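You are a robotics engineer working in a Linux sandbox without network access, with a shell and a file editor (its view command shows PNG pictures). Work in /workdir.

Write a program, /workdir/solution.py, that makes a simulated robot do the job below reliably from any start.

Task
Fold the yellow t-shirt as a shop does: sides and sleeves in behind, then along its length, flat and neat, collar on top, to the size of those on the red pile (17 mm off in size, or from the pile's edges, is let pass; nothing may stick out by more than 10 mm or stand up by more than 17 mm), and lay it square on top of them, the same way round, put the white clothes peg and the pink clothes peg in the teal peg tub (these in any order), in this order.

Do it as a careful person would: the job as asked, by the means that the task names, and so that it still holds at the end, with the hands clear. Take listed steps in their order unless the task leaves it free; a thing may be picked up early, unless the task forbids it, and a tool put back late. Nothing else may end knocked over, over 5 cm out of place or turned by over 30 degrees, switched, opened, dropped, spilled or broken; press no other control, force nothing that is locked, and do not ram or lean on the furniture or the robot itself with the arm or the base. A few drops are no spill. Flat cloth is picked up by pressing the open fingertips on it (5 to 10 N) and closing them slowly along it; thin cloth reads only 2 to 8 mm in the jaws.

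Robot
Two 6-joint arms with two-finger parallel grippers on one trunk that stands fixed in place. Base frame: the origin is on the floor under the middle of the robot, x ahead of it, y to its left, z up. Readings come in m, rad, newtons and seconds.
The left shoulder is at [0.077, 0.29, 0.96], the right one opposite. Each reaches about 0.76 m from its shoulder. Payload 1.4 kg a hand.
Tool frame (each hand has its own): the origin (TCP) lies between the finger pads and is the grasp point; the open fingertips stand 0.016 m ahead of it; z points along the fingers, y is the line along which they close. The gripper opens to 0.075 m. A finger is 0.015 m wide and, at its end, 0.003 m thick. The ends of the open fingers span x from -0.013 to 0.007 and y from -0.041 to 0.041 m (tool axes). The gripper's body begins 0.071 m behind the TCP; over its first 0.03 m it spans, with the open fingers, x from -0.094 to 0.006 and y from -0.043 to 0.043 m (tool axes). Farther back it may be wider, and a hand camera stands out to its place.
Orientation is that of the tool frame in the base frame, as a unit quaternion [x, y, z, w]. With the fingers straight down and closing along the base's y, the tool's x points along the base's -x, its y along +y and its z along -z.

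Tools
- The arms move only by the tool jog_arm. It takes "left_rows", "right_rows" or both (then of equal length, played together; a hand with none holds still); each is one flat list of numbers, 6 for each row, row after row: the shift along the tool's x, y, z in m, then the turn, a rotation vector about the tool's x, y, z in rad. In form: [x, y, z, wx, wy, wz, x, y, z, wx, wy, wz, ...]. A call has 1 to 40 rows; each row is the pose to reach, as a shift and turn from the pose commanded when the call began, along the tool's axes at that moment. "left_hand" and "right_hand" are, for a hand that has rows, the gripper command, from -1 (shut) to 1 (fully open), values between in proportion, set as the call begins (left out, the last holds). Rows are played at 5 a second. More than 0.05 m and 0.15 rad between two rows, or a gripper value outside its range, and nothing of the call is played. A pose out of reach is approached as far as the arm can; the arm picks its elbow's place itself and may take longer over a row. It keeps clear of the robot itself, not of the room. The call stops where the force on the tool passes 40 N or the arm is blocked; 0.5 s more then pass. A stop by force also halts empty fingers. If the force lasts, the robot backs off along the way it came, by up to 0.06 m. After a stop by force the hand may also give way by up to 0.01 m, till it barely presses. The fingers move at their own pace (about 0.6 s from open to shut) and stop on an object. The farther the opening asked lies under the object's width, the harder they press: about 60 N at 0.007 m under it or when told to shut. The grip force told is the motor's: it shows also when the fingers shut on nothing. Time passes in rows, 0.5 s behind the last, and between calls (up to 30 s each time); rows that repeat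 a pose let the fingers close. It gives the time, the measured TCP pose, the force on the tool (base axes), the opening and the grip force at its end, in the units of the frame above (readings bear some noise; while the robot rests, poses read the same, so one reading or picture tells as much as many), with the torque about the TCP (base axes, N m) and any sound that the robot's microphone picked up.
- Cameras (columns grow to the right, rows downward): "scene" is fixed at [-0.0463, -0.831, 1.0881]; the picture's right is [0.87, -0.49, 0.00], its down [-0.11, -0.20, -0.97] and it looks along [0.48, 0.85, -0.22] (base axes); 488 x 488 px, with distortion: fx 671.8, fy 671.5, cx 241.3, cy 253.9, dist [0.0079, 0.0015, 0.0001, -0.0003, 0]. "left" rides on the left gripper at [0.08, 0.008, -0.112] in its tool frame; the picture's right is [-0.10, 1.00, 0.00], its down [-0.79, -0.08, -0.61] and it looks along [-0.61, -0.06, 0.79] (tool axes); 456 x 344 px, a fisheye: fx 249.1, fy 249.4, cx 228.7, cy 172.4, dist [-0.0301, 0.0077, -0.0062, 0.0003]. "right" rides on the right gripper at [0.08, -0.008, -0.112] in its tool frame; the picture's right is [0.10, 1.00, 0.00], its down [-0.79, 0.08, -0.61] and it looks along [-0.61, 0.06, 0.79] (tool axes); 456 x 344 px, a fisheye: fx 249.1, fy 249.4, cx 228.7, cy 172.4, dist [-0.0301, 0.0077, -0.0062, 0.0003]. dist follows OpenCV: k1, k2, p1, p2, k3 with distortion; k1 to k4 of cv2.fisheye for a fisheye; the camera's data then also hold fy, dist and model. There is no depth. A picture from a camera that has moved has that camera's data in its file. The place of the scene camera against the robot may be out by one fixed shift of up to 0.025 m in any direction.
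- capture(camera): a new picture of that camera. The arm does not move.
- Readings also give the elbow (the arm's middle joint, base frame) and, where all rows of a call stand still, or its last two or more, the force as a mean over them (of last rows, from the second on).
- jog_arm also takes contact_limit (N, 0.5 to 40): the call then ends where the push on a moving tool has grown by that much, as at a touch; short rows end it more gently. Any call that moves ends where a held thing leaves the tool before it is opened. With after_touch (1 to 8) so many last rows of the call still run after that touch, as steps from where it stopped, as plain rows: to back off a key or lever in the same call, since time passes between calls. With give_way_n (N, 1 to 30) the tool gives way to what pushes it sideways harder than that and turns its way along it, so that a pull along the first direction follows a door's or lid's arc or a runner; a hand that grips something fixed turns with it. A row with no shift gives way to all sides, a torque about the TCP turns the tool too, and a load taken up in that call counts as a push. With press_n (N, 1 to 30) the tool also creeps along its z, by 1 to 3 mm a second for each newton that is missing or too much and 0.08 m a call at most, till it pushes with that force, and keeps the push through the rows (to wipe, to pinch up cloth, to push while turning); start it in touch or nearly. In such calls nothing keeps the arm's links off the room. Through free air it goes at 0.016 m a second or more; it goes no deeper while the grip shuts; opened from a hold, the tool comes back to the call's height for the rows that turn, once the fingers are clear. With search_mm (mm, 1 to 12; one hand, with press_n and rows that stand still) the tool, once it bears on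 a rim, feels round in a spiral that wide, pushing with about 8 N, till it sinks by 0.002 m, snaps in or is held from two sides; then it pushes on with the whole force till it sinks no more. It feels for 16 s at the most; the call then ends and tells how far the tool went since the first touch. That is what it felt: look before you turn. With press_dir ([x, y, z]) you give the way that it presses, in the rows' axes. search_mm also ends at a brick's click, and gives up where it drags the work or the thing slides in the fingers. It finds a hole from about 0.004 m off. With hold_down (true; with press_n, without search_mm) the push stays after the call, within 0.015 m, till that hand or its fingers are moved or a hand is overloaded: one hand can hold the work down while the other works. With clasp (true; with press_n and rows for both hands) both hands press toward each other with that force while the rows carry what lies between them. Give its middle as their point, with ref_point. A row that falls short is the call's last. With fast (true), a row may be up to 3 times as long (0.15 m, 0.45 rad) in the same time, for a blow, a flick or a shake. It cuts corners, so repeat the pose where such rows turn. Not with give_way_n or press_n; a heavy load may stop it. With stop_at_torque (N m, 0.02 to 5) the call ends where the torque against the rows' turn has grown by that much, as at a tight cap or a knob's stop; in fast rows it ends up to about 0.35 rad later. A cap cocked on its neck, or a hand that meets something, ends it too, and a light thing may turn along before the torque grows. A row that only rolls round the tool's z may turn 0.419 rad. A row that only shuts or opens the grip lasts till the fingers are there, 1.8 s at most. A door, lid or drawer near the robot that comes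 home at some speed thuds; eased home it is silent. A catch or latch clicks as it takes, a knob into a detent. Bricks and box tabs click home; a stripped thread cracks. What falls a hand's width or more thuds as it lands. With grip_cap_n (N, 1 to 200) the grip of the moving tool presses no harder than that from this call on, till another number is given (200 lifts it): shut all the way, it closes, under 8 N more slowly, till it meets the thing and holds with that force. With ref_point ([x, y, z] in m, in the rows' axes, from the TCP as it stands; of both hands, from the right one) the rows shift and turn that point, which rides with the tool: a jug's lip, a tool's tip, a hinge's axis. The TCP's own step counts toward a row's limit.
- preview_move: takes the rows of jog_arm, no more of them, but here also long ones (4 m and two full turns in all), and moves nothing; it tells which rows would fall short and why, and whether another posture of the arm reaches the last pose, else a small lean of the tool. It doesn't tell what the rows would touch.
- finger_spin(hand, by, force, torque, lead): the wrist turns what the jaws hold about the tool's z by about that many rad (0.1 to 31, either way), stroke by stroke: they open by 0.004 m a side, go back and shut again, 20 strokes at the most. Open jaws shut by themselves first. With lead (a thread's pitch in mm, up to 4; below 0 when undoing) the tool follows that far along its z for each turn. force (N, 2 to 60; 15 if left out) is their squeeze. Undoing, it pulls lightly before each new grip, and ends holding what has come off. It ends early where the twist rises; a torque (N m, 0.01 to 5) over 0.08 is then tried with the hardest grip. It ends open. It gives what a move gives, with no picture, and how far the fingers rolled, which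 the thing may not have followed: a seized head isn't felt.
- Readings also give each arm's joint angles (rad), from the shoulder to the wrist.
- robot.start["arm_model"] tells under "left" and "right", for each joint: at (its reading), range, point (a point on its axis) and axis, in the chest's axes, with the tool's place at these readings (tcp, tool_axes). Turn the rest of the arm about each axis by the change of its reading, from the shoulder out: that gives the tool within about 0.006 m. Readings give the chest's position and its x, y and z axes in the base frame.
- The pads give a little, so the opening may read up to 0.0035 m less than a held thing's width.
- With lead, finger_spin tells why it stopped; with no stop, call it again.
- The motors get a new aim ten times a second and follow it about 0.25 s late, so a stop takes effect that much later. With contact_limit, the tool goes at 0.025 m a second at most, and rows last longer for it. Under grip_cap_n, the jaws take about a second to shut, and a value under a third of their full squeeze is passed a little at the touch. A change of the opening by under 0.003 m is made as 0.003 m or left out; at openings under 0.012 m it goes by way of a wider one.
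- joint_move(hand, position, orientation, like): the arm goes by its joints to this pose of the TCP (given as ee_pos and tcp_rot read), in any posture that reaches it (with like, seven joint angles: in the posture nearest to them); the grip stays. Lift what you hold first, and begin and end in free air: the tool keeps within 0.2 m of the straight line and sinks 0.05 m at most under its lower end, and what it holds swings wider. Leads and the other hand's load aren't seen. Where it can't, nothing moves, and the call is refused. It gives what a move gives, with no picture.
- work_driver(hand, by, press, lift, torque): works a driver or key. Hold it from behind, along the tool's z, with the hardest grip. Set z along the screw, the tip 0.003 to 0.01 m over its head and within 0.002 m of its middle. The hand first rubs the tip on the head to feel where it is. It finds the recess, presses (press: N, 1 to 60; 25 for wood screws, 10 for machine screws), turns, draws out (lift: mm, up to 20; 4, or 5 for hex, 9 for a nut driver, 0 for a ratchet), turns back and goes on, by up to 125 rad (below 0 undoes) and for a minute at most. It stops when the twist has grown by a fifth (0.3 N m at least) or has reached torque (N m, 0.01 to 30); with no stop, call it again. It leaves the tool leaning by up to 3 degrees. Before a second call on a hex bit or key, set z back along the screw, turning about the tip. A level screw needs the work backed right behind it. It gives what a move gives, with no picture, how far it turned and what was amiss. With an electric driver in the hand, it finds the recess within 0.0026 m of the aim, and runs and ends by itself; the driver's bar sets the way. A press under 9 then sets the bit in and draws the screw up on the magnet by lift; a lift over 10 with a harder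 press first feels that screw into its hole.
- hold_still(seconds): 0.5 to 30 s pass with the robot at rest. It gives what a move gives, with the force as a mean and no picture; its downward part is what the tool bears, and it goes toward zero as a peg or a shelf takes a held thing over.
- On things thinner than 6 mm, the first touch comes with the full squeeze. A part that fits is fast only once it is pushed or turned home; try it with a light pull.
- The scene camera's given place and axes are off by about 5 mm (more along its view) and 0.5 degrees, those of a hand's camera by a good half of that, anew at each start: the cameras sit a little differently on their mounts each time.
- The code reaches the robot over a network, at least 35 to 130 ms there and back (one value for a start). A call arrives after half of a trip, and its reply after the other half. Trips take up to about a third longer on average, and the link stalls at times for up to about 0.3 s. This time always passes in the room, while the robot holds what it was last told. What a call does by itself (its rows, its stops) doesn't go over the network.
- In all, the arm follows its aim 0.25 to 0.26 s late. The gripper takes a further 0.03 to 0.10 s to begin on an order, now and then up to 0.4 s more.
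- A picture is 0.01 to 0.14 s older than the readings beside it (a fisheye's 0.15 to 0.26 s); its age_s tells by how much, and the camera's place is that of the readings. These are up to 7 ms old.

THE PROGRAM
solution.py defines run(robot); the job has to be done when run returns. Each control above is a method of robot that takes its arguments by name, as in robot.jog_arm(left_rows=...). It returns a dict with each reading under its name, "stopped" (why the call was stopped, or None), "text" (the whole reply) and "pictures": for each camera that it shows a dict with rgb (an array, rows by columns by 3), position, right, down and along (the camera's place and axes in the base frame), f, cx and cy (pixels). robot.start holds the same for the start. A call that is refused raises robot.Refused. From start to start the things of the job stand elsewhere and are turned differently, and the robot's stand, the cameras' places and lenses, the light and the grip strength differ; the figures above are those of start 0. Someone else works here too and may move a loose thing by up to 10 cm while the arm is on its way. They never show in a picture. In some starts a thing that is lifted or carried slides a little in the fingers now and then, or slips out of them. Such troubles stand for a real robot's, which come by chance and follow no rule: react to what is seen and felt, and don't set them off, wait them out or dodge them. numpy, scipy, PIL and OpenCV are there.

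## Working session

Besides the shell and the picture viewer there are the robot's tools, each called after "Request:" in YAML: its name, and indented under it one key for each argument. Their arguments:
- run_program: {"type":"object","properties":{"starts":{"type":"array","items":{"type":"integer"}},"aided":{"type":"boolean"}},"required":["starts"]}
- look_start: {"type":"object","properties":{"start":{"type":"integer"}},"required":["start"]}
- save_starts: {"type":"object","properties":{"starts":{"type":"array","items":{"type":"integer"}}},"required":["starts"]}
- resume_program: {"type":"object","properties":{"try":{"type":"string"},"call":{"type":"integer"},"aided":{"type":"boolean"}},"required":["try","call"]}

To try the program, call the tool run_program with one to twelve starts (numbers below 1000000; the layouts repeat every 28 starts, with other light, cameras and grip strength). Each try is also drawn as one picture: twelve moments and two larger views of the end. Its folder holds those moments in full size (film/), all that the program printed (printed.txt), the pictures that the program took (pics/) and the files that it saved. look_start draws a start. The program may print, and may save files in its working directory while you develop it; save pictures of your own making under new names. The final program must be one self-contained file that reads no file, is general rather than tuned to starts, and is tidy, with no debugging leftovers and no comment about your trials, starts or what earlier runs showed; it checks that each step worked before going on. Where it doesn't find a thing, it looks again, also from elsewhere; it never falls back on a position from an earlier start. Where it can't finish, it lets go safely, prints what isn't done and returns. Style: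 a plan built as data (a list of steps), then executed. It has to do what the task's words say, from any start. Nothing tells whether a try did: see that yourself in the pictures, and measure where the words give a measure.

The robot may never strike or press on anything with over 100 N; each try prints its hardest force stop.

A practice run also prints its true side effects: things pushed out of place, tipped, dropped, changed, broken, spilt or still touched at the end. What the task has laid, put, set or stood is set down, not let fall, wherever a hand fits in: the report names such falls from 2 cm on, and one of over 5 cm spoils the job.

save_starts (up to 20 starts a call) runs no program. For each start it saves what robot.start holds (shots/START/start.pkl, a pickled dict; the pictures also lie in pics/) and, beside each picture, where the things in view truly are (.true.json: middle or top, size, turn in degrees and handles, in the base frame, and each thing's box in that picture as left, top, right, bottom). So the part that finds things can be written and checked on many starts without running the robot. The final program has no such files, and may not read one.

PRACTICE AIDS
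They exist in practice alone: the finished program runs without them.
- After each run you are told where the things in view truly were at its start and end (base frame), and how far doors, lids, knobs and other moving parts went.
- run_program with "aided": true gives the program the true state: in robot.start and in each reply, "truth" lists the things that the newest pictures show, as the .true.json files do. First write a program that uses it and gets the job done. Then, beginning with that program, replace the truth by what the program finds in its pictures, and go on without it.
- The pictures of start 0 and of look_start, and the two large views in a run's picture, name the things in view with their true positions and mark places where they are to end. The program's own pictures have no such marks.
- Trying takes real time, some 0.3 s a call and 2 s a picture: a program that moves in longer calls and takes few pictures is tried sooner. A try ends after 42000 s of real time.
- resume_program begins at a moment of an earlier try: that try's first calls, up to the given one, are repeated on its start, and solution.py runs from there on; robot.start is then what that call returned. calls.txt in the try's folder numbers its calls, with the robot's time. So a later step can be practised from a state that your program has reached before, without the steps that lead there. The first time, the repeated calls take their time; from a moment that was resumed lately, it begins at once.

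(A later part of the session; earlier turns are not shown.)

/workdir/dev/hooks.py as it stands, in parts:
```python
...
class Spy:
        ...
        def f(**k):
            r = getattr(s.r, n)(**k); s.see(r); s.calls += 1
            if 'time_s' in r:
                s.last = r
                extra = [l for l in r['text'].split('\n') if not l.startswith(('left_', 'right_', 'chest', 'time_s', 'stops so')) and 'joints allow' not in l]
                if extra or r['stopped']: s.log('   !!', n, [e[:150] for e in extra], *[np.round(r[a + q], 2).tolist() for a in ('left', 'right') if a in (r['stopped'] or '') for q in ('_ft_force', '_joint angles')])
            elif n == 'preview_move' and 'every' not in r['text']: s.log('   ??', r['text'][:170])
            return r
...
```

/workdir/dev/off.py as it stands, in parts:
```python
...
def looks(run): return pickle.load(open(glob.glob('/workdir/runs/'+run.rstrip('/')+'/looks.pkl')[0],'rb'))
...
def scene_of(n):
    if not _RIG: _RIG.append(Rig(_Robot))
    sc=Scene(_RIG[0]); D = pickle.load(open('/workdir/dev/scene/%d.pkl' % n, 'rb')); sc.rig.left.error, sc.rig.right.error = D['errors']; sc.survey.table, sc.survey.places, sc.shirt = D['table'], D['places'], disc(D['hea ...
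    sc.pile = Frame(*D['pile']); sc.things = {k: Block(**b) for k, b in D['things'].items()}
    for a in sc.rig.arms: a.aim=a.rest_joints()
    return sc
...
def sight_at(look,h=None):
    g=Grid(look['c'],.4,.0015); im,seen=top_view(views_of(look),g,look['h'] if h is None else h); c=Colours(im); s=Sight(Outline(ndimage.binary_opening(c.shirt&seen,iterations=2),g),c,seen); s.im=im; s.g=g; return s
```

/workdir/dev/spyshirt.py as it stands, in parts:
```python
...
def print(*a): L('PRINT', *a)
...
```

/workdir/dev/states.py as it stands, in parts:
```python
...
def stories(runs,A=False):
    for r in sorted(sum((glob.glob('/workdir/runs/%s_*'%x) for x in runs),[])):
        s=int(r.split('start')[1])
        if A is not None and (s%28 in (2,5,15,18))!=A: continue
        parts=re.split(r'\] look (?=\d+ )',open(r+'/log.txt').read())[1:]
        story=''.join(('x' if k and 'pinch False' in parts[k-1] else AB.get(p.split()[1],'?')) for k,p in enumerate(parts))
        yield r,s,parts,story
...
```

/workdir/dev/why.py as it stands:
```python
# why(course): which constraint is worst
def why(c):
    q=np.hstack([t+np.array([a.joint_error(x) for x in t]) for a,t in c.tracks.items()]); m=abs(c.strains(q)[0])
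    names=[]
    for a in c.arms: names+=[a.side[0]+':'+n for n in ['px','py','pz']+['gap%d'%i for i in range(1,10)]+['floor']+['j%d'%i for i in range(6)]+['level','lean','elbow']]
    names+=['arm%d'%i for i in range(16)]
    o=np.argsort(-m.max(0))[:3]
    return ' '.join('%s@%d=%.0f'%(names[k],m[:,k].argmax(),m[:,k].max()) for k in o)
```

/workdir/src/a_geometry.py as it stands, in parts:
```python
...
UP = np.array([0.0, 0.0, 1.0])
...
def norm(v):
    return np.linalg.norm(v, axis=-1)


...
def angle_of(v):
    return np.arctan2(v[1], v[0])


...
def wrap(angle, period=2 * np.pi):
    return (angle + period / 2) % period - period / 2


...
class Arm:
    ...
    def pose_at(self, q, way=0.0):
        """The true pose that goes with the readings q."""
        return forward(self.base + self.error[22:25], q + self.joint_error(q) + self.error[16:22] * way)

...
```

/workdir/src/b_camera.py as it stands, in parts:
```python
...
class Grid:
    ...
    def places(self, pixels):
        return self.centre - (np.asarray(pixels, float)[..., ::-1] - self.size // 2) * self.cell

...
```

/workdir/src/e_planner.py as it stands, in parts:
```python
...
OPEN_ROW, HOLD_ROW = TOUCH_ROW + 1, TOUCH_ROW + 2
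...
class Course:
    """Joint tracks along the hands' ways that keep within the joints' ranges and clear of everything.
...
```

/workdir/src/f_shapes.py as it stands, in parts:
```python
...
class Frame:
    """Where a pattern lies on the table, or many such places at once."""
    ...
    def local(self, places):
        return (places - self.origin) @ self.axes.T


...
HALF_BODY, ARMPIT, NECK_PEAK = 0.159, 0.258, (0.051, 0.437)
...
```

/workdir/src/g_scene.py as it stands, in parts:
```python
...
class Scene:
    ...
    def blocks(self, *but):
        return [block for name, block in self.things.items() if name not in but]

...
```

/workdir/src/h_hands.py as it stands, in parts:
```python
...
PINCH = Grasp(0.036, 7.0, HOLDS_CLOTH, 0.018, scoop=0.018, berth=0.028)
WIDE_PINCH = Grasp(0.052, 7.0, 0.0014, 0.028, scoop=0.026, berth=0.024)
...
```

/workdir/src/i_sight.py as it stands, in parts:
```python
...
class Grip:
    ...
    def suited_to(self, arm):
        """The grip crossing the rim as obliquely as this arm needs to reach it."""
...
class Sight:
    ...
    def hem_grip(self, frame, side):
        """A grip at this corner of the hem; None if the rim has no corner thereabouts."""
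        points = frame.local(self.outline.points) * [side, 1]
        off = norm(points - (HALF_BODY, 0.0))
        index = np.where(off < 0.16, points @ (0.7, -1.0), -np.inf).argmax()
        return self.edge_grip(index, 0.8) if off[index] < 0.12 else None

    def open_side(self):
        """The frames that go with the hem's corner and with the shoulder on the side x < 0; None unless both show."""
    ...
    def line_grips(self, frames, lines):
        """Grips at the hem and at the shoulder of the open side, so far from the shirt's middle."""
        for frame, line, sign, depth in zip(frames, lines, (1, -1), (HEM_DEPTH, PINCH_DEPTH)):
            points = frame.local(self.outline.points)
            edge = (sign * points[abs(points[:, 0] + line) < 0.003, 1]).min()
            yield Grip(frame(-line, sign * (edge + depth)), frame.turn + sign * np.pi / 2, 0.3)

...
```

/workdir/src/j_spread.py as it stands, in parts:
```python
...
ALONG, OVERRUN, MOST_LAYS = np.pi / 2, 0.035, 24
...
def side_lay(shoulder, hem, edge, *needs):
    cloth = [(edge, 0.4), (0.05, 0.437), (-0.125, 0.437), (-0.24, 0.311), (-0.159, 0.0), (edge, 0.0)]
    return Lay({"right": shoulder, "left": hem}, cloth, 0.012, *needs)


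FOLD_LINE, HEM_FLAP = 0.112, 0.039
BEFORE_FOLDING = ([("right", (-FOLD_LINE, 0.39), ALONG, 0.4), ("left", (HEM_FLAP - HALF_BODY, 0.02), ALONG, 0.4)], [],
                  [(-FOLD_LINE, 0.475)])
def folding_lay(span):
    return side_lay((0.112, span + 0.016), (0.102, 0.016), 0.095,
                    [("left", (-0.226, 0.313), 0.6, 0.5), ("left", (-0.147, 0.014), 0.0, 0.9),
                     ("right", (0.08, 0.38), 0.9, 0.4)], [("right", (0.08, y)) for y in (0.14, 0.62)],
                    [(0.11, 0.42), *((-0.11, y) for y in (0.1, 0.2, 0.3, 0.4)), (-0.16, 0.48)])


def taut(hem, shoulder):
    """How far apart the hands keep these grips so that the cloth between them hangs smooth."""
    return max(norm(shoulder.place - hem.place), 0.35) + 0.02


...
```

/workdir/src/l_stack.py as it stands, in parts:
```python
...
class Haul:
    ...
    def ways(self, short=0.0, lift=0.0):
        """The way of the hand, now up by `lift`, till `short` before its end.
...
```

```bash
cd /workdir && head -c 1500 runs/055_start248/calls.txt; echo; sed -n 170,174p runs/055_start248/calls.txt | cut -c1-400; ls runs/055_start248 | grep -v "^look"; cat dev/mock.py | head -40
```

```text
1 2.2 s joint_move
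2 3.2 s joint_move
3 4.6 s jog_arm
4 4.7 s capture
5 7.0 s jog_arm
6 7.1 s capture
7 9.3 s jog_arm
8 9.4 s capture
9 11.7 s jog_arm
10 11.8 s capture
11 13.8 s jog_arm
12 15.3 s jog_arm
13 15.4 s capture
14 17.0 s jog_arm
15 17.1 s capture
16 19.5 s jog_arm
17 19.6 s capture
18 21.3 s jog_arm
19 21.4 s capture
20 23.4 s jog_arm
21 24.9 s jog_arm
22 25.0 s capture
23 27.2 s jog_arm
24 27.3 s capture
25 29.6 s jog_arm
26 29.8 s capture
27 31.8 s jog_arm
28 31.9 s capture
29 33.9 s jog_arm
30 34.0 s capture
31 36.1 s jog_arm
32 36.2 s capture
33 37.9 s jog_arm
34 38.0 s capture
35 39.8 s jog_arm
36 39.9 s capture
37 41.9 s jog_arm
38 42.0 s capture
39 44.3 s jog_arm
40 44.4 s capture
41 46.2 s jog_arm
42 46.4 s capture
43 48.8 s jog_arm
44 48.9 s capture
45 51.0 s jog_arm
46 51.1 s capture
47 53.3 s jog_arm
48 53.4 s capture
49 55.6 s jog_arm
50 55.8 s capture
51 57.8 s jog_arm
52 57.9 s capture
53 59.8 s jog_arm
54 61.4 s jog_arm
55 61.5 s capture
56 63.3 s jog_arm
57 63.4 s capture
58 65.5 s jog_arm
59 65.6 s capture
60 67.8 s jog_arm
61 67.9 s capture
62 70.0 s jog_arm
63 70.1 s capture
64 72.7 s jog_arm
65 72.8 s capture
66 74.7 s jog_arm
67 74.8 s capture
68 76.6 s jog_arm
69 76.7 s capture
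70 78.8 s jog_arm
71 79.1 s capture
72 80.9 s jog_arm
73 81.0 s capture
74 83.1 s jog_arm
75 83.2 s capture
76 85.8 s jog_arm
77 85.9 s capture
78 88.8 s jog_arm
79 88.9 s capture
80 91.4 s jog_arm
81 91.5 s capture
82 93.3 s jog_arm
83 93.4 s capture
84 96.0 s jog_arm
170 235.4 s preview_move
171 237.6 s jog_arm
172 239.4 s jog_arm
173 240.8 s jog_arm
174 241.8 s jog_arm
calls.txt
film
film.png
log.txt
pics
printed.txt
solution.py
# dry run of the planning with ideal cloth: python3 dev/mock.py layouts...
exec(open('/workdir/dev/off.py').read())
import time
exec(open('/workdir/dev/why.py').read())
def play(s,tracks,jaws=None,push=0.,settle=0):
    for a,t in tracks.items(): a.aim=a.read=a.command=np.array(t[-1]); a.in_step=True; a.width=.007
    return True
Rig.grip=lambda s,j,*a: [setattr(x,'width',0) for x in j]
Rig.play=play; Rig.allows=lambda s,t: True
LOG=[]
_c=Course.__init__
def ci(s,*a):
    _c(s,*a)
    if s.grasp: LOG.append(''.join(a.side[0] for a in s.arms)+('%.0f'%s.fault if s.sound else '!(%s)'%why(s))); Course.last=s
Course.__init__=ci
HALF=[(0,0),(.159,0),(.159,.258),*CUFF,(.21,.343),(.173,.373),SHOULDER_END]+HALF_COLLAR
FULL=np.array(HALF+mirrored(HALF)); RECT=np.array([(-.094,-.115),(.094,-.115),(.094,.095),(.05,.115),(-.05,.115),(-.094,.095)])
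def sight_of(P,up=None):
    g=Grid(P.mean(0),.4,.0015); m=cv2.fillPoly(np.zeros((g.size,g.size),np.uint8),[g.pixels(P).round().astype(np.int32)],1)
    s=Sight.__new__(Sight); s.outline=Outline(m,g); s.print=np.zeros((0,2)) if up is None else np.tile(up,(1000,1)); return s
def report(n):
    print(n,' '.join(LOG[:2]+LOG[2:][-1:]),end=' | '); LOG.clear()
def fr(f): return '(%.2f %.2f %.0f)'%(*f.origin,np.degrees(wrap(f.turn)))
def draw(P,col): cv2.polylines(IM,[G.pixels(P).round().astype(np.int32)],True,col)
def to_packet(n):
    global sc,rig,l,r,hands,eyes,sp,fo,IM,G
    sc=scene_of(n); rig=sc.rig; l,r=rig.arms; hands=Hands(rig,sc); eyes=Eyes(rig,sc); sp=Spreader(rig,sc,hands,eyes,None); fo=Folder(rig,sc,hands,eyes,sp)
    for p in PEGS: sc.things.pop(p,None)
    G=Grid((.45,.2),.62,.0035); IM=draw_scene(sc,G); cv2.putText(IM,str(n),(5,20),0,.7,(255,255,255),2)
    sp.hang({l:Grip(sc.shirt.mean(0),0,1)},one_hand_lay('left')); report('R'+fr(sp.laid)); f=sp.laid
    sp.hang({r:Grip(f(-.02,0),f.turn,.7),l:Grip(f(-.47,0),f.turn,.7)},diagonal_lay(.47)); report('C'+fr(sp.laid)); f=sp.laid
    sp.hang({r:Grip(f(-.28,.09),f.turn+.8,.8),l:Grip(f(-.28,.38),f.turn-.8,.8)},hem_lay(.29)); report('M'+fr(sp.laid)); m=sp.laid
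    sp.hang({r:Grip(m(-.37,.12),m.turn-.3,.4),l:Grip(m(-.02,.14),m.turn-2.3,.8)},side_lay((.125,.388),(.149,.01),.15,*BEFORE_FOLDING)); report('N')
    sp.hang({r:Grip(f(-.28,.23),f.turn+.5,.4),l:Grip(f(0,.47),f.turn,.8)},side_lay((.125,.388),(.149,.01),.15,*BEFORE_FOLDING)); report('D'+fr(sp.laid)); f=sp.laid
    f0=f; draw(f0(FULL),(0,255,255))
    shapes=iter([lambda:f0(FULL)]+[lambda:sp.laid(FULL.clip(-1,[.093,1]))]*4+[lambda:sp.laid(FULL.clip([-.09,-1],[.093,1]))]*2)
    eyes.look=lambda *a: sight_of(next(shapes)())
    def measure(e,h): fo.sight=sight_of(e(RECT)); fo.packet=Packet(fo.sight.outline,e.turn); draw(e(RECT),(255,255,255))
    fo.measure=measure
    fo.fold_first_side(); draw(sp.laid(FULL.clip(-1,[.093,1])),(255,255,0)); report('F'+fr(sp.laid)); fo.fold_second_side(); fo.fold_second_sleeve(); report('G'); fo.fold_length(); report('H'+fr(fo.packet.frame))
```

```bash
cd /workdir && cat > dev/flipplan.py <<'P'
exec(open('/workdir/dev/states.py').read().split("if __name__")[0])
R=[]
for r,s,parts,story in stories(sys.argv[1:]):
    Ls=None
    for k in range(1,len(parts)):
        if story[k-1:k+1] in ('ss','sF') and 'follow True' in parts[k-1]:
            Ls=Ls or pickle.load(open(r+'/looks.pkl','rb')); K=[l['K'] for l in Ls]
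            if K[k] is None: continue
            A=sight_at(Ls[k-1]); o=A.open_side()
            if not o: continue
            sc=scene_of(s); rig=sc.rig; F=story[k]=='F'
            g=list(A.line_grips(o,(HALF_BODY-HEM_FLAP,FOLD_LINE) if F else (.122,.122)))
            if not F:
                g[0]=A.hem_grip(o[0],-1); t=re.findall(r' try side (\[.*?\]) (\[.*?\])',parts[k-1])[-1]
                if norm(np.array(eval(t[0]))-g[1].place)>.01: continue
            lay=folding_lay(taut(*g)) if F else side_lay((0.125, taut(*g) + 0.016), (0.13, 0.016), 0.145, *BEFORE_FOLDING)
            G={a:x.suited_to(a) for a,x in zip(rig.arms,g)}
            m=re.findall(r'lay (\[.*\]) (\S+)',parts[k-1])[-1]; f=Frame(eval(m[0]),float(m[1])); P=f.local(K[k][:,:2]); i=P[:2,0].argmin(); j=2+P[2:4,0].argmin()
            c=Course(lay.ways(G,f,0),sc.blocks(),WIDE_PINCH if F else PINCH); z=c.ways[0].places[:,2]; row=z.argmax()+np.argmax(z[z.argmax():]<z.max()-.08); feat=[]
            for a,fr in zip(c.arms,o):
                T0=a.pose_at(c.tracks[a][HOLD_ROW])[1]; T1=a.pose_at(c.tracks[a][row])[1]; M=T1@T0.T; d=M@np.r_[fr.up,0]; n=M@UP
                feat+=[wrap(angle_of(d)-f.turn-ALONG),np.arcsin(d[2]),np.arcsin(n[:2]@f.across)]
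            B=K[k-1][:,:2]
            R.append((s,k+1,F,norm(P[i]-P[j]),P[i][1],P[j][1],norm(B[1-i]-B[5-j]),norm(g[0].place-g[1].place),*feat,norm(c.ways[1].places[row,:2]-c.ways[1].places[-1,:2])))
            print(s,k+1,story[k],(np.array(R[-1][3:8])*1000).round().astype(int),np.round(R[-1][8:],2),flush=True)
pickle.dump(R,open('/workdir/dev/flipplan_%s.pkl'%sys.argv[1],'wb'))
P
(python3 dev/flipplan.py 050 052 > /tmp/a.txt 2>&1 & python3 dev/flipplan.py 054 055 > /tmp/b.txt 2>&1; wait); cat /tmp/a.txt /tmp/b.txt | sort -k3,4
```

```text
203 24 F [262  47 304 344 343] [ 0.04 -0.1   0.59  0.01 -0.35  0.56  0.33]
182 8 F [277  51 319 357 354] [-0.06 -0.01  0.14 -0.13 -0.74  1.42  0.31]
199 22 F [300  35 321 330 337] [ 0.01 -0.06  0.63  0.09 -0.2   0.68  0.31]
196 15 F [301  38 330 347 347] [ 0.1  -0.05  0.82  0.08 -0.31  0.6   0.3 ]
192 5 F [302  49 350 313 333] [-0.04 -0.12  0.51  0.08 -0.23  0.42  0.31]
210 9 F [315  -1 290 324 339] [-0.26 -0.01  0.12 -0.09 -0.57  1.43  0.31]
215 6 F [321 -10 289 347 349] [ 0.09 -0.04  0.63  0.03 -0.3   0.45  0.31]
196 13 F [328  -7 297 349 351] [ 0.07 -0.06  0.53  0.06 -0.3   0.43  0.29]
190 13 F [330  -4 303 337 342] [ 0.05 -0.13  0.77  0.13 -0.34  0.49  0.31]
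185 13 F [331  11 313 328 336] [-0.02 -0.11  0.49 -0.02 -0.16  0.35  0.31]
191 8 F [332  14 336 346 349] [ 0.05 -0.06  0.61 -0.01 -0.29  0.64  0.31]
188 13 F [333   9 330 336 338] [ 0.04 -0.12  0.65 -0.   -0.31  0.47  0.31]
202 26 F [334  -4 317 343 343] [ 0.02 -0.07  0.43  0.18 -0.3   0.49  0.3 ]
246 30 F [334  -6 306 332 345] [ 0.09 -0.09  0.71  0.21 -0.32  0.46  0.3 ]
193 7 F [335  16 296 320 331] [ 0.02 -0.15  0.57  0.06 -0.29  0.43  0.31]
253 7 F [336   2 320 300 330] [ 0.04 -0.14  0.57 -0.05 -0.38  0.41  0.3 ]
220 10 F [337  11 340 341 350] [ 0.02 -0.08  0.46 -0.02 -0.31  0.36  0.31]
220 22 F [337  15 345 340 335] [ 0.   -0.07  0.41  0.04 -0.26  0.41  0.31]
202 11 F [338   9 337 350 348] [ 0.06 -0.06  0.73  0.08 -0.27  0.68  0.3 ]
207 9 F [338  19 347 340 350] [ 0.05 -0.11  0.69  0.05 -0.22  0.59  0.31]
188 11 F [339  19 352 345 346] [ 0.04 -0.13  0.44  0.06 -0.41  0.3   0.31]
212 9 F [339   8 336 331 346] [ 0.02 -0.11  0.45 -0.05 -0.28  0.41  0.31]
246 7 F [339   9 335 345 343] [ 0.06 -0.11  0.62  0.11 -0.32  0.48  0.31]
180 7 F [341  -3 327 339 344] [ 0.06 -0.15  0.53 -0.02 -0.3   0.44  0.31]
240 7 F [341  14 347 344 358] [ 0.06 -0.12  0.7  -0.05 -0.38  0.66  0.33]
210 17 F [342  -7 307 334 343] [-0.14 -0.01  0.17 -0.08 -0.72  1.42  0.33]
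240 24 F [342  21 355 354 356] [ 0.07 -0.11  0.65 -0.14 -0.39  0.52  0.32]
193 14 F [343  11 341 338 348] [ 0.07 -0.13  0.6   0.04 -0.33  0.43  0.31]
199 7 F [343   1 332 350 354] [ 0.07 -0.04  0.67 -0.02 -0.27  0.74  0.31]
208 7 F [343   1 331 348 348] [ 0.07 -0.15  0.54 -0.02 -0.44  0.38  0.31]
177 9 F [345   7 339 352 350] [ 0.07 -0.09  0.71 -0.03 -0.37  0.61  0.31]
219 15 F [345   0 328 337 354] [ 0.04 -0.06  0.55  0.   -0.27  0.66  0.31]
253 28 F [345   4 339 348 350] [ 0.06 -0.13  0.53 -0.06 -0.39  0.44  0.3 ]
189 7 F [346   7 338 346 348] [ 0.04 -0.14  0.62  0.01 -0.34  0.36  0.31]
215 25 F [346   4 338 350 347] [ 0.04 -0.06  0.59  0.   -0.24  0.46  0.31]
200 7 F [347   8 348 351 360] [ 0.11 -0.09  0.69  0.08 -0.34  0.51  0.31]
202 13 F [347   9 340 351 349] [ 0.06 -0.06  0.66  0.   -0.31  0.72  0.29]
216 6 F [348   3 339 350 335] [ 0.06 -0.11  0.42  0.03 -0.3   0.35  0.31]
176 7 F [349   5 339 344 349] [ 0.04 -0.11  0.71  0.01 -0.3   0.56  0.31]
196 20 F [349  -3 322 346 351] [ 0.06 -0.07  0.59 -0.02 -0.34  0.44  0.3 ]
197 7 F [350   2 342 355 351] [ 0.09 -0.12  0.62 -0.12 -0.46  0.37  0.3 ]
203 7 F [351  -2 331 349 347] [ 0.06 -0.09  0.57 -0.04 -0.35  0.54  0.31]
217 7 F [351   7 345 331 343] [ 0.04 -0.12  0.44  0.01 -0.36  0.31  0.31]
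246 19 F [353  -1 340 346 348] [ 0.07 -0.11  0.59 -0.07 -0.6   0.4   0.3 ]
213 11 F [355   0 336 351 352] [ 0.03 -0.11  0.6  -0.03 -0.27  0.62  0.32]
253 6 s [300  42 336 323 338] [-0.02 -0.61  0.56 -0.06 -0.44  0.47  0.33]
218 20 s [306  25 317 322 354] [-0.17 -0.3   0.51  0.14 -0.39  0.5   0.29]
248 12 s [307  24 320 268 299] [-0.22 -0.4   0.68  0.22 -0.14  0.7   0.32]
218 21 s [311  34 339 306 329] [-0.09 -0.22  0.56 -0.   -0.19  0.45  0.28]
248 6 s [311  48 332 311 318] [ 0.03 -0.46  0.56  0.09 -0.22  0.64  0.32]
193 6 s [320  11 318 347 346] [ 0.05 -0.34  0.61 -0.06 -0.48  0.42  0.33]
196 8 s [322  25 320 337 346] [-0.05  0.    0.66 -0.   -0.19  0.5   0.28]
185 9 s [330  53 382 318 344] [ 0.02 -0.38  0.62 -0.01 -0.62  0.16  0.33]
199 21 s [330   9 326 329 334] [-0.09  0.02  0.61  0.06 -0.12  0.7   0.34]
215 20 s [332  38 368 341 335] [-0.13 -0.06  0.54  0.03 -0.14  0.54  0.29]
246 29 s [332  28 356 341 342] [-0.19 -0.3   0.39  0.01 -0.33  0.45  0.29]
196 6 s [333  28 348 340 345] [ 0.07 -0.13  0.52 -0.07 -0.39  0.31  0.28]
190 12 s [337   9 326 322 344] [-0.1  -0.22  0.45  0.05 -0.17  0.43  0.28]
196 7 s [337   4 319 333 347] [-0.06 -0.02  0.66  0.04 -0.2   0.62  0.28]
219 14 s [337  18 351 342 353] [-0.06 -0.17  0.53  0.05 -0.24  0.56  0.33]
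193 13 s [338  -6 320 347 353] [-0.15 -0.43  0.54  0.06 -0.55  0.43  0.33]
207 8 s [340   7 338 329 346] [ 0.05 -0.27  0.53  0.08 -0.34  0.38  0.33]
176 6 s [344  -4 329 329 348] [ 0.27 -0.45  0.53  0.01 -0.35  0.47  0.34]
203 23 s [344  -5 326 353 348] [-0.06 -0.48  0.59  0.05 -0.41  0.47  0.34]
240 6 s [344  22 360 342 360] [-0.04 -0.34  0.57  0.   -0.37  0.31  0.33]
246 6 s [345  25 366 337 339] [ 0.01 -0.11  0.5  -0.13 -0.31  0.42  0.29]
189 6 s [346 -14 310 335 354] [-0.05 -0.5   0.59  0.05 -0.48  0.41  0.34]
191 7 s [346  10 346 342 349] [-0.04 -0.2   0.63  0.01 -0.29  0.5   0.33]
208 6 s [348   7 344 326 344] [-0.03 -0.38  0.57 -0.03 -0.58  0.36  0.32]
253 27 s [348  12 350 342 350] [-0.13 -0.49  0.52 -0.02 -0.42  0.46  0.32]
203 6 s [349   4 340 341 345] [-0.14 -0.5   0.54  0.04 -0.36  0.44  0.34]
199 6 s [350  16 357 341 354] [-0.05  0.07  0.58 -0.01 -0.14  0.57  0.33]
202 10 s [350   1 328 354 339] [-0.15 -0.05  0.51  0.14 -0.19  0.59  0.31]
200 6 s [351   9 348 345 361] [-0.06 -0.22  0.59  0.09 -0.27  0.49  0.33]
177 8 s [352  19 362 340 352] [-0.06 -0.31  0.6   0.02 -0.33  0.49  0.34]
240 23 s [354  11 352 342 354] [-0.07 -0.34  0.53 -0.03 -0.34  0.29  0.33]
197 6 s [355  -1 340 343 348] [-0.15 -0.57  0.52 -0.05 -0.48  0.46  0.32]
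182 7 s [357  -5 327 343 351] [ 0.37 -0.22  0.55 -0.07 -0.33  0.04  0.34]
```

```bash
cd /workdir && A=1 python3 dev/states.py 200 9 '[hs]' 0 54 050 052 054 055
```

```text
43
```

View /workdir/pics/tmp.png

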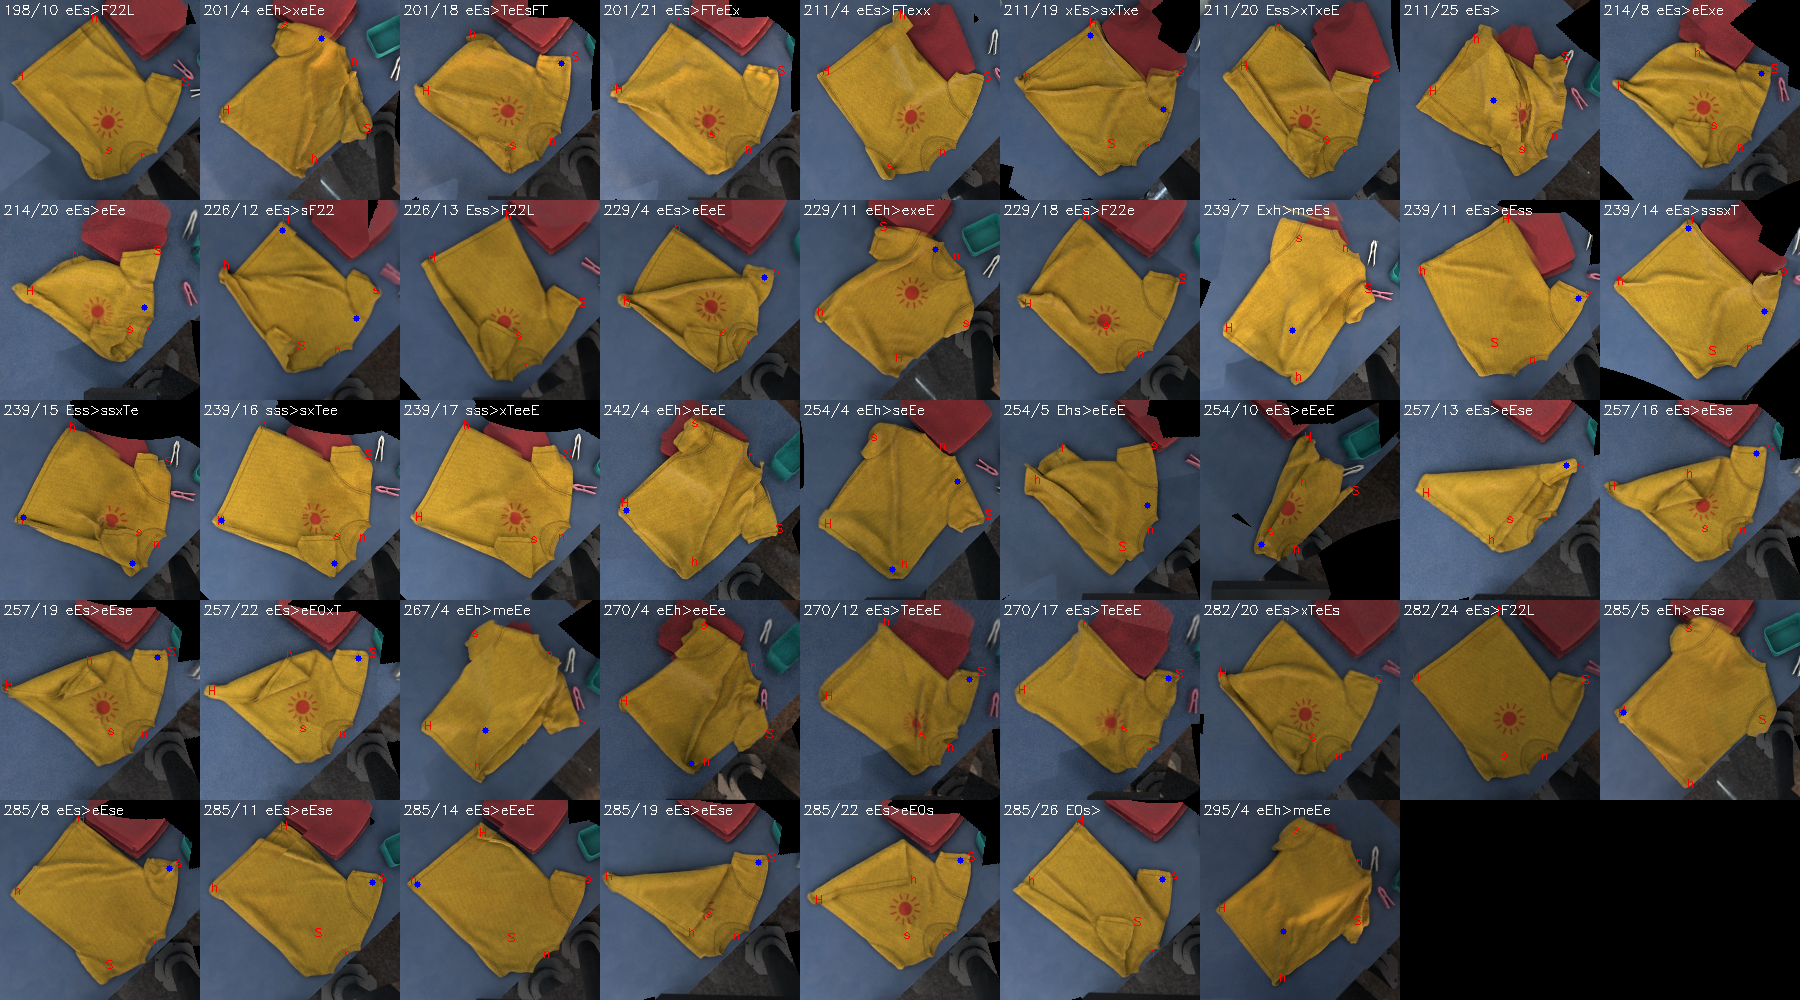

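```bash
cd /workdir && for n in 5 8 14; do awk "/\] look $n /,/try end /" runs/055_start285/log.txt | cut -d']' -f2- | cut -c1-130 | grep -v "  lay" | head -22; done; cat dev/why.py
```

```text
 look 5 hem 0.139 [0.42, 0.337] h57
   pose [0.266, 0.489] 3.91  [0.76, 0.56, 0.58, 0.87]
  try side [0.638, 0.298] [0.382, 0.567]
  try side [0.638, 0.298] [0.373, 0.55]
  try side [0.622, 0.308] [0.382, 0.567]
  try side [0.437, 0.149] [0.186, 0.38]
   course rl 51 2002 21.3 r:gap5@50=21 r:py@50=11 r:pz@50=8
   course rl 52 499 5.7 l:gap3@11=6 l:gap5@11=6 r:gap3@51=5
   course rl 51 904 13.5 r:gap5@50=13 r:py@50=6 r:pz@50=6
   course rl 51 3563 20.3 r:py@50=20 r:gap5@50=18 r:gap9@50=15
   course rl 52 384 5.8 l:gap3@11=6 l:gap5@11=5 l:gap2@12=5
  try side [0.641, 0.33] [0.382, 0.567]
  try side [0.4, 0.138] [0.186, 0.38]
   course rl 51 1996 21.3 r:gap5@50=21 r:py@50=11 r:pz@50=8
   course rl 52 486 5.7 l:gap3@11=6 l:gap5@11=5 r:gap3@51=5
   course rl 51 898 13.5 r:gap5@50=13 r:py@50=6 r:pz@50=6
   course rl 51 2434 18.7 r:py@50=19 r:gap3@50=15 r:gap9@50=12
   course rl 52 378 5.8 l:gap3@11=6 l:gap5@11=5 l:gap2@12=5
  try side [0.609, 0.262] [0.382, 0.567]
  try side [0.466, 0.157] [0.186, 0.38]
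   course rl 51 1433 14.8 r:gap5@49=12 r:gap3@50=9 r:pz@50=8
   course rl 51 609 7.6 r:gap5@50=8 l:gap3@11=6 l:gap5@11=6
 look 8 side 0.139 [0.448, 0.386] h24
   pose [0.582, 0.554] 2.43  [0.96, 0.59, 0.91, 0.94]
  try side [0.432, 0.193] [0.668, 0.45]
  try side [0.432, 0.193] [0.651, 0.454]
   course rl 45 477 13.4 r:gap3@44=7 r:gap1@44=5 r:pz@44=4
   course rl 45 333 5.4 r:gap3@44=5 r:gap1@44=4 r:pz@44=3
   course rl 44 410 15.4 r:gap5@43=7 r:gap3@42=3 r:gap1@43=3
   course rl 44 2261 18.7 r:py@43=19 r:gap3@43=15 r:gap9@43=12
   course rl 45 221 1.3 
    ?? right hand would fall short: row 23 (row 23: the arm would meet the other arm; short by 0.013 m and 4.835 rad; another post
  try side [0.431, 0.197] [0.668, 0.45]
  try side [0.467, 0.188] [0.668, 0.45]
  try side [0.407, 0.205] [0.668, 0.45]
  try hem [0.668, 0.45] [0.467, 0.627]
  try end [0.541, 0.179]
 look 14 side 0.136 [0.432, 0.375] h24
   pose [0.591, 0.524] 2.28  [0.62, 0.44, 0.48, 0.71]
  try side [0.377, 0.184] [0.639, 0.431]
  try side [0.377, 0.184] [0.625, 0.434]
   course rl 45 383 7.4 r:gap3@44=7 r:gap1@44=5 r:pz@44=4
   course rl 45 320 5.6 r:gap3@44=6 r:gap1@44=4 r:pz@44=3
   course rl 45 250 4.2 r:gap3@44=4 r:gap1@44=2 r:pz@44=2
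    ?? right hand would fall short: row 21 (row 21: the arm would meet the other arm; short by 0.033 m and 4.869 rad; another post
   course rl 44 2213 17.7 r:py@43=18 r:gap3@43=15 r:gap9@43=12
   course rl 45 204 1.3 
    ?? right hand would fall short: row 22 (row 22: the arm would meet the other arm; short by 0.014 m and 4.992 rad; another post
  try side [0.382, 0.185] [0.639, 0.432]
  try side [0.418, 0.167] [0.639, 0.432]
  try side [0.356, 0.198] [0.639, 0.432]
  try hem [0.639, 0.432] [0.479, 0.626]
  try end [0.478, 0.623]
# why(course): which constraint is worst
def why(c):
    q=np.hstack([t+np.array([a.joint_error(x) for x in t]) for a,t in c.tracks.items()]); m=abs(c.strains(q)[0])
    names=[]
    for a in c.arms: names+=[a.side[0]+':'+n for n in ['px','py','pz']+['gap%d'%i for i in range(1,10)]+['floor']+['j%d'%i for i in range(6)]+['level','lean','elbow']]
    names+=['arm%d'%i for i in range(16)]
    o=np.argsort(-m.max(0))[:3]
    return ' '.join('%s@%d=%.0f'%(names[k],m[:,k].argmax(),m[:,k].max()) for k in o)
```

```bash
cd /workdir && cat src/c_motion.py; grep -h "??" runs/05*/log.txt | sed 's/.*?? //' | cut -c1-120 | head -40; grep -h "!!" runs/05*/log.txt | sed 's/.*!! //' | cut -c1-200 | head -20
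```

```text
# ---------------------------------------------------------------- motion

class Rig:
    """Moves both arms in the base frame, making up for their calibration and friction."""

    def __init__(self, robot):
        self.robot, self.time = robot, 0.0
        self.left, self.right = Arm("left", robot.start), Arm("right", robot.start)
        self.arms = self.right.partner, self.left.partner = [self.left, self.right]
        self.outlooks = {arm: self.make_outlooks(arm) for arm in self.arms}

    def call(self, control, **arguments):
        """Calls a control and notes its readings; False if the robot refused or broke off."""
        try:
            reply = getattr(self.robot, control)(**arguments)
        except self.robot.Refused:
            return False
        self.time = reply["time_s"]
        for arm in self.arms:
            arm.update(reply)
        return not reply["stopped"] and "out of reach" not in reply["text"]

    def get_in_step(self, arm, *postures):
        """An absolute move to the first posture that the robot accepts, after which the commanded pose is known."""
        for q in postures:
            p, tool = forward(arm.base, q)
            arm.way = np.sign(q - arm.read)
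            if self.call("joint_move", hand=arm.side, position=(p - TIP_AHEAD * tool[:, 2]).tolist(),
                         orientation=Rotation.from_matrix(tool).as_quat().tolist()):
                arm.aim, arm.command, arm.in_step = q.copy(), q.copy(), True
                return
        raise Trouble(f"the {arm.side} arm is stuck")

    def recover(self, arm):
        """After a call that broke off: up into free air and back in step."""
        p, tool = forward(arm.base, arm.read)
        away = 0.04 * UP * (p[2] < TABLE + 0.12) + 0.02 * unit(forward(arm.base, arm.rest_joints())[0] - p)
        rows = [float(x) for share in (0.7, 1.4) for x in (*(share * tool.T @ away), 0, 0, 0)]
        self.call("jog_arm", **{arm.side + "_rows": rows})
        self.get_in_step(arm, np.clip(arm.read, JOINT_LOW + 0.05, JOINT_HIGH - 0.05), arm.rest_joints())

    @staticmethod
    def commands(arm, track, pushes):
        """Joint commands that lead the track by the friction and press down with the given forces."""
        way, last, out = arm.way, arm.aim, []
        for q, push in zip(track, pushes):
            way = np.clip(way + (q - last) / 0.004, -1, 1)
            points, axes, tool = skeleton(arm.base, q)
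            torque = np.cross(axes, points[5] + tool @ TIP - points) @ (-push * UP)
            out.append(q + JOINT_LAG * way + torque / JOINT_STIFFNESS)
            last = q
        return np.clip(out, JOINT_LOW - [0, 0, 0.08, 0.03, 0.03, 0.04], JOINT_HIGH + 0.035), way

    def play(self, tracks, jaws=None, push=0.0, settle=0):
        """Plays joint tracks of equal length; False if the robot broke them off."""
        count = len(next(iter(tracks.values())))
        plans, ways = {}, {}
        for arm, track in tracks.items():
            commands, ways[arm] = self.commands(arm, track, np.broadcast_to(push, count))
            plans[arm] = [arm.command, *commands, *[commands[-1]] * settle]
        longest, i = 0.0, 1
        while i < len(plans[arm]):
            size = max(self.row_size(a, plan[i - 1], plan[i]) for a, plan in plans.items())
            if size > 2.9:
                for plan in plans.values():
                    plan.insert(i, (plan[i - 1] + plan[i]) / 2)
            else:
                longest, i = max(longest, size), i + 1
        for first in range(1, i, 40):
            call = {"fast": True} if longest > 0.98 else {}
            for arm, plan in plans.items():
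                call[arm.side + "_rows"] = self.rows(arm, plan[first - 1], plan[first:first + 40])
                if jaws and arm in jaws:
                    arm.jaw = jaws[arm]
                    call[arm.side + "_hand"] = float(np.clip(2 * arm.jaw / JAW_OPEN - 1, -1, 1))
            if not self.call("jog_arm", **call):
                for arm in plans:
                    arm.aim, arm.command, arm.in_step = arm.read.copy(), arm.read.copy(), False
                return False
        for arm, plan in plans.items():
            arm.aim, arm.command, arm.way = np.array(tracks[arm][-1]), plan[-1], ways[arm]
        return True

    def allows(self, tracks):
        """Asks the robot whether it would follow these tracks."""
        call = {}
        for arm, track in tracks.items():
            commands = self.commands(arm, track, np.zeros(len(track)))[0]
            call[arm.side + "_rows"] = self.rows(arm, arm.command, commands[::-1 - len(track) // 40][::-1])
        try:
            return "would meet" not in self.robot.preview_move(**call)["text"]
        except self.robot.Refused:
            return True

    @staticmethod
    def rows(arm, origin, commands):
        p0, tool0 = forward(arm.base, origin)
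        rows = []
        for q in commands:
            p, tool = forward(arm.base, q)
            rows += [*(tool0.T @ (p - p0 - TIP_AHEAD * (tool[:, 2] - tool0[:, 2]))), *turn_of(tool0.T @ tool)]
        return [float(x) for x in rows]

    def row_size(self, arm, q0, q1):
        row = self.rows(arm, q0, [q1])
        return max(norm(row[:3]) / 0.05, norm(row[3:]) / 0.15)

    def swing(self, goals, jaws=None, settle=0, floor=0.1):
        """Moves by the joints through free air, keeping the fingertips `floor` above the table on the way."""
        count = int(max(np.ceil(abs((q - arm.aim) * [1, 1, 1, 0.7, 0.7, 0.6]).max() / 0.2) for arm, q in goals.items()))
        count = max(count, 1)
        tracks = {}
        for arm, goal in goals.items():
            tracks[arm] = [arm.aim + (goal - arm.aim) * i / count for i in range(1, count + 1)]
            for q in tracks[arm][:-1]:
                while forward(arm.base, q)[0][2] < TABLE + floor and q[1] > -0.9:
                    q[1] -= 0.03
        if not self.play(tracks, jaws, settle=settle):
            for arm in goals:
                self.recover(arm)

    def grip(self, jaws, rows=3, push=0.0):
        return self.play({arm: [arm.aim] * rows for arm in jaws}, jaws, push)

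    def rest(self, *arms):
        goals = {arm: arm.rest_joints() for arm in arms if abs(arm.rest_joints() - arm.aim).max() > 0.02}
        if goals:
            self.swing(goals)

    def snap(self, arm):
        return View(arm, np.array(self.robot.capture(camera=arm.side)["pictures"][arm.side]["rgb"]))

    def view_from(self, arm, q):
        self.swing({arm: q}, {arm: 0.0}, settle=2)
        if arm.width > 0.004:
            self.grip({arm: 0.0}, 2)
        return self.snap(arm)

    @staticmethod
    def make_outlooks(arm):
        """Postures well above the table to look from, with the camera's place and axes in each."""
        postures = np.random.default_rng(1).uniform([-1.2, -0.5, 0.5, 0.3, -0.8, -1.8], [1.2, 1.3, 2.0, 1.48, 0.8, 1.8],
                                                    (7000, 6))
        kept = []
        for q in postures:
            p, tool = forward(arm.base, q)
            if p[2] > TABLE + 0.17 and 0.22 < p[0] < 0.7 and tool[2, 2] < -0.5 and -0.1 < p[1] * arm.sign < 0.48:
                kept.append((q, p + tool @ arm.mount[0], tool @ arm.mount[1]))
        return [np.array(column) for column in zip(*kept)]

    def outlook_quality(self, arm, points):
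        """For each outlook and point, how sharply and how squarely the point is seen past the other arm."""
        _, places, axes = self.outlooks[arm]
        offsets = points - places[:, None]
        at = np.clip(arm.lens.pixels(offsets @ axes), 0, [455, 343]).astype(int)
        clear = ndimage.binary_erosion(clear_pixels(arm.side, True), iterations=6)
        balls = bodies(arm.partner.base, arm.partner.aim)[3] - places[:, None]
        along = np.maximum(unit(offsets) @ balls.transpose(0, 2, 1), 0)
        hidden = (norm(balls)[:, None]**2 - along**2 < BALLS**2).any(-1)
        return (clear[at[..., 1], at[..., 0]] & ~hidden) * abs(offsets[..., 2])**3 / norm(offsets)**4

    def free_outlooks(self, arm):
        """Parks the other arm unless it holds something, and tells which outlooks can be reached past it."""
        other = arm.partner
        if not other.holding:
            self.rest(other)
        balls = bodies(arm.base, np.linspace(arm.rest_joints(), self.outlooks[arm][0], 3)[1:])[3]
        gaps = norm(balls[..., None, :] - bodies(other.base, other.aim)[3]) - BALLS - BALLS[:, None]
        return gaps.min((0, 2, 3)) > 0.05

    def look_at(self, arm, places, count):
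        """`count` views that together show these places on the table best."""
        quality = self.free_outlooks(arm)[:, None] * self.outlook_quality(arm, on_plane(places, 0.0))
        chosen = []
        for _ in range(3 * count):
            chosen = chosen[1:] if len(chosen) == count else chosen
            had = quality[chosen].max(0) if chosen else 0.0
            chosen.append(np.log(np.maximum(quality, had) + 0.01 * quality + 0.05).sum(1).argmax())
        postures = sorted(self.outlooks[arm][0][chosen], key=lambda q: abs(q - arm.aim).max())
        return [self.view_from(arm, np.clip(q - arm.joint_error(q), JOINT_LOW, JOINT_HIGH)) for q in postures]

    def look_round(self, arm, places, count):
        """Views of these places from `count` different sides, taken as they are asked for."""
        self.rest(arm.partner)
        postures, cameras, _ = self.outlooks[arm]
        merit = np.log(self.outlook_quality(arm, on_plane(places, 0.02)) + 0.05).sum(1)
        for _ in range(count):
            best = merit.argmax()
            merit[norm(cameras - cameras[best]) < 0.09] = -np.inf
            yield self.view_from(arm, np.clip(postures[best] - arm.joint_error(postures[best]), JOINT_LOW, JOINT_HIGH))

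    def by_distance(self, place):
        return sorted(self.arms, key=lambda arm: (arm.holding, arm.distance(place)))


right hand would fall short: row 6, 7, 8 (row 6: joint 6 at its end (1 is at the shoulder); short by 0.02 m and 2.566 ra
right hand would fall short: row 4, 10 (row 4: the arm can't take that pose from this posture; short by 0.146 m and 3.52
right hand would fall short: row 7, 8 (row 7: joint 6 at its end (1 is at the shoulder); short by 0.005 m and 2.548 rad;
right hand would fall short: row 5, 10 (row 5: the arm can't take that pose from this posture; short by 0.074 m and 3.49
right hand would fall short: row 8, 9, 10, 11, 12, 13, 14, 15, 16, 17 (row 8: joint 6 at its end (1 is at the shoulder);
right hand would fall short: row 24 (row 24: the arm would meet the other arm; short by 0.016 m and 4.852 rad; another p
right hand would fall short: row 23 (row 23: the arm would meet the other arm; short by 0.015 m and 4.992 rad; another p
right hand would fall short: row 17 (row 17: the arm can't take that pose from this posture; short by 0.057 m and 4.73 r
right hand would fall short: row 4, 5, 6, 7, 8, 9, 10, 11, 12, 13, 14, 15, 16, 17, 18, 19, 20, 21, 22, 23 (row 4: joint 
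right hand would fall short: row 23 (row 23: the arm would meet the other arm; short by 0.014 m and 4.695 rad; another p
right hand would fall short: row 19 (row 19: the arm can't take that pose from this posture; short by 0.055 m and 4.433 
right hand would fall short: row 5, 6, 7, 8, 9, 10, 11, 12, 13, 14, 15, 16, 17, 18, 19, 20, 21, 22, 23 (row 5: the arm c
right hand would fall short: row 5, 9 (row 5: the arm can't take that pose from this posture; short by 0.081 m and 3.613
right hand would fall short: row 4, 5, 6, 7, 8, 9, 10, 11, 12, 13, 14, 15, 16, 17, 18, 19, 20, 21, 22, 23 (row 4: joint 
right hand would fall short: row 5, 15 (row 5: the arm can't take that pose from this posture; short by 0.08 m and 3.595
right hand would fall short: row 21, 22, 23, 24 (row 21: the arm can't take that pose from this posture; short by 0.028 
right hand would fall short: row 4, 8 (row 4: the arm can't take that pose from this posture; short by 0.161 m and 3.805
right hand would fall short: row 20, 21, 22, 23, 24 (row 20: joint 6 at its end (1 is at the shoulder); short by 0.03 m 
right hand would fall short: row 4, 11 (row 4: the arm can't take that pose from this posture; short by 0.134 m and 3.40
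right hand would fall short: row 7, 8, 9 (row 7: joint 6 at its end (1 is at the shoulder); short by 0.01 m and 2.74 rad
right hand would fall short: row 6, 7 (row 6: joint 6 at its end (1 is at the shoulder); short by 0.011 m and 2.705 rad;
right hand would fall short: row 5, 9 (row 5: the arm is stretched; short by 0.086 m and 3.822 rad; another posture of t
left hand would fall short: row 16, 17 (row 16: the arm can't take that pose from this posture; short by 0.03 m and 4.99
right hand would fall short: row 7, 8 (row 7: joint 6 at its end (1 is at the shoulder); short by 0.002 m and 2.635 rad;
right hand would fall short: row 5, 6, 7, 8, 9, 10, 11, 12, 13, 14, 15, 16, 17, 18, 19, 20, 21, 22, 23, 24 (row 5: joint
right hand would fall short: row 6, 7, 8, 9 (row 6: joint 6 at its end (1 is at the shoulder); short by 0.021 m and 2.74
right hand would fall short: row 6, 7, 8, 9 (row 6: joint 6 at its end (1 is at the shoulder); short by 0.02 m and 2.566
left hand would fall short: row 16, 17 (row 16: joint 4 at its end (1 is at the shoulder); short by 0.035 m and 4.869 ra
right hand would fall short: row 6, 9 (row 6: the arm would meet the robot's body; short by 0.033 m and 4.398 rad; anoth
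right hand would fall short: row 6, 9 (row 6: the arm would meet the robot's body; short by 0.033 m and 4.363 rad; anoth
right hand would fall short: row 24 (row 24: the arm would meet the other arm; short by 0.015 m and 4.52 rad; another po
right hand would fall short: row 24 (row 24: the arm would meet the other arm; short by 0.014 m and 4.73 rad; another po
right hand would fall short: row 16 (row 16: the arm is stretched; short by 0.064 m and 5.288 rad; another posture of th
right hand would fall short: row 4, 11 (row 4: the arm can't take that pose from this posture; short by 0.141 m and 3.45
left hand would fall short: row 16, 17 (row 16: the arm is stretched; short by 0.029 m and 5.009 rad; another posture of
right hand would fall short: row 6, 7, 8 (row 6: joint 6 at its end (1 is at the shoulder); short by 0.02 m and 2.531 ra
right hand would fall short: row 5, 10 (row 5: the arm is stretched; short by 0.085 m and 3.665 rad; another posture of 
right hand would fall short: row 6, 7, 8, 16 (row 6: the arm would meet the other arm; short by 0.034 m and 4.259 rad; a
right hand would fall short: row 6, 7, 8, 16 (row 6: the arm would meet the other arm; short by 0.034 m and 4.259 rad; a
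right hand would fall short: row 6, 7 (row 6: the arm would meet the other arm; short by 0.02 m and 4.276 rad; another p
jog_arm ['stopped in row 2 (right hand): the force on the tool passed its limit at 74 N (the readings are from after the stop); the commanded pose is now the me'] [0.7, -0.7, 1.7] [0.02, 0.58, 0.0, 2.
jog_arm ['left hand out of reach, approached as far as the arm can: row 5 (row 5: joint 4 at its end (1 is at the shoulder); short by 0.01 m and 0.017 rad)']
jog_arm ["right hand out of reach, approached as far as the arm can: row 2 (row 2: the arm would meet the robot's body; short by 0.004 m and 0.279 rad)"]
jog_arm ["stopped in row 8 (left hand): the arm was blocked (arm near the robot's body); the commanded pose is now the measured one"] [-1.2, -1.0, -2.1] [-0.63, 0.47, 0.0, 1.95, 1.2, 1.7, 0.15]
jog_arm ['left hand out of reach, approached as far as the arm can: row 1 (row 1: joint 4 at its end (1 is at the shoulder); short by 0.007 m and 0.0 rad)']
jog_arm ['left hand out of reach, approached as far as the arm can: row 2 (row 2: the arm would meet the other arm; short by 0.039 m and 0.105 rad)']
jog_arm ['stopped in row 4 (right hand): the held thing left the tool; the commanded pose is now the measured one'] [-1.0, 0.1, -0.3] [-0.34, 0.91, 0.0, 1.08, 0.51, 1.02, -1.02] [0.3, -0.3, -0.2] [0.9
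CLING [74.8]
CLING', mm([a])); _so(s, a); L('  free')
jog_arm ['stopped in row 2 (right hand): the force on the tool passed its limit at 40 N (the readings are from after the stop); the commanded pose is now the me'] [4.0, 5.3, 0.2] [0.99, 1.33, 0.0, 0.7
jog_arm ['stopped in row 10 (left hand): the held thing left the tool; the commanded pose is now the measured one'] [1.5, 0.3, -0.4] [-0.42, 0.49, 0.0, 1.09, 0.53, 1.09, -0.55]
```

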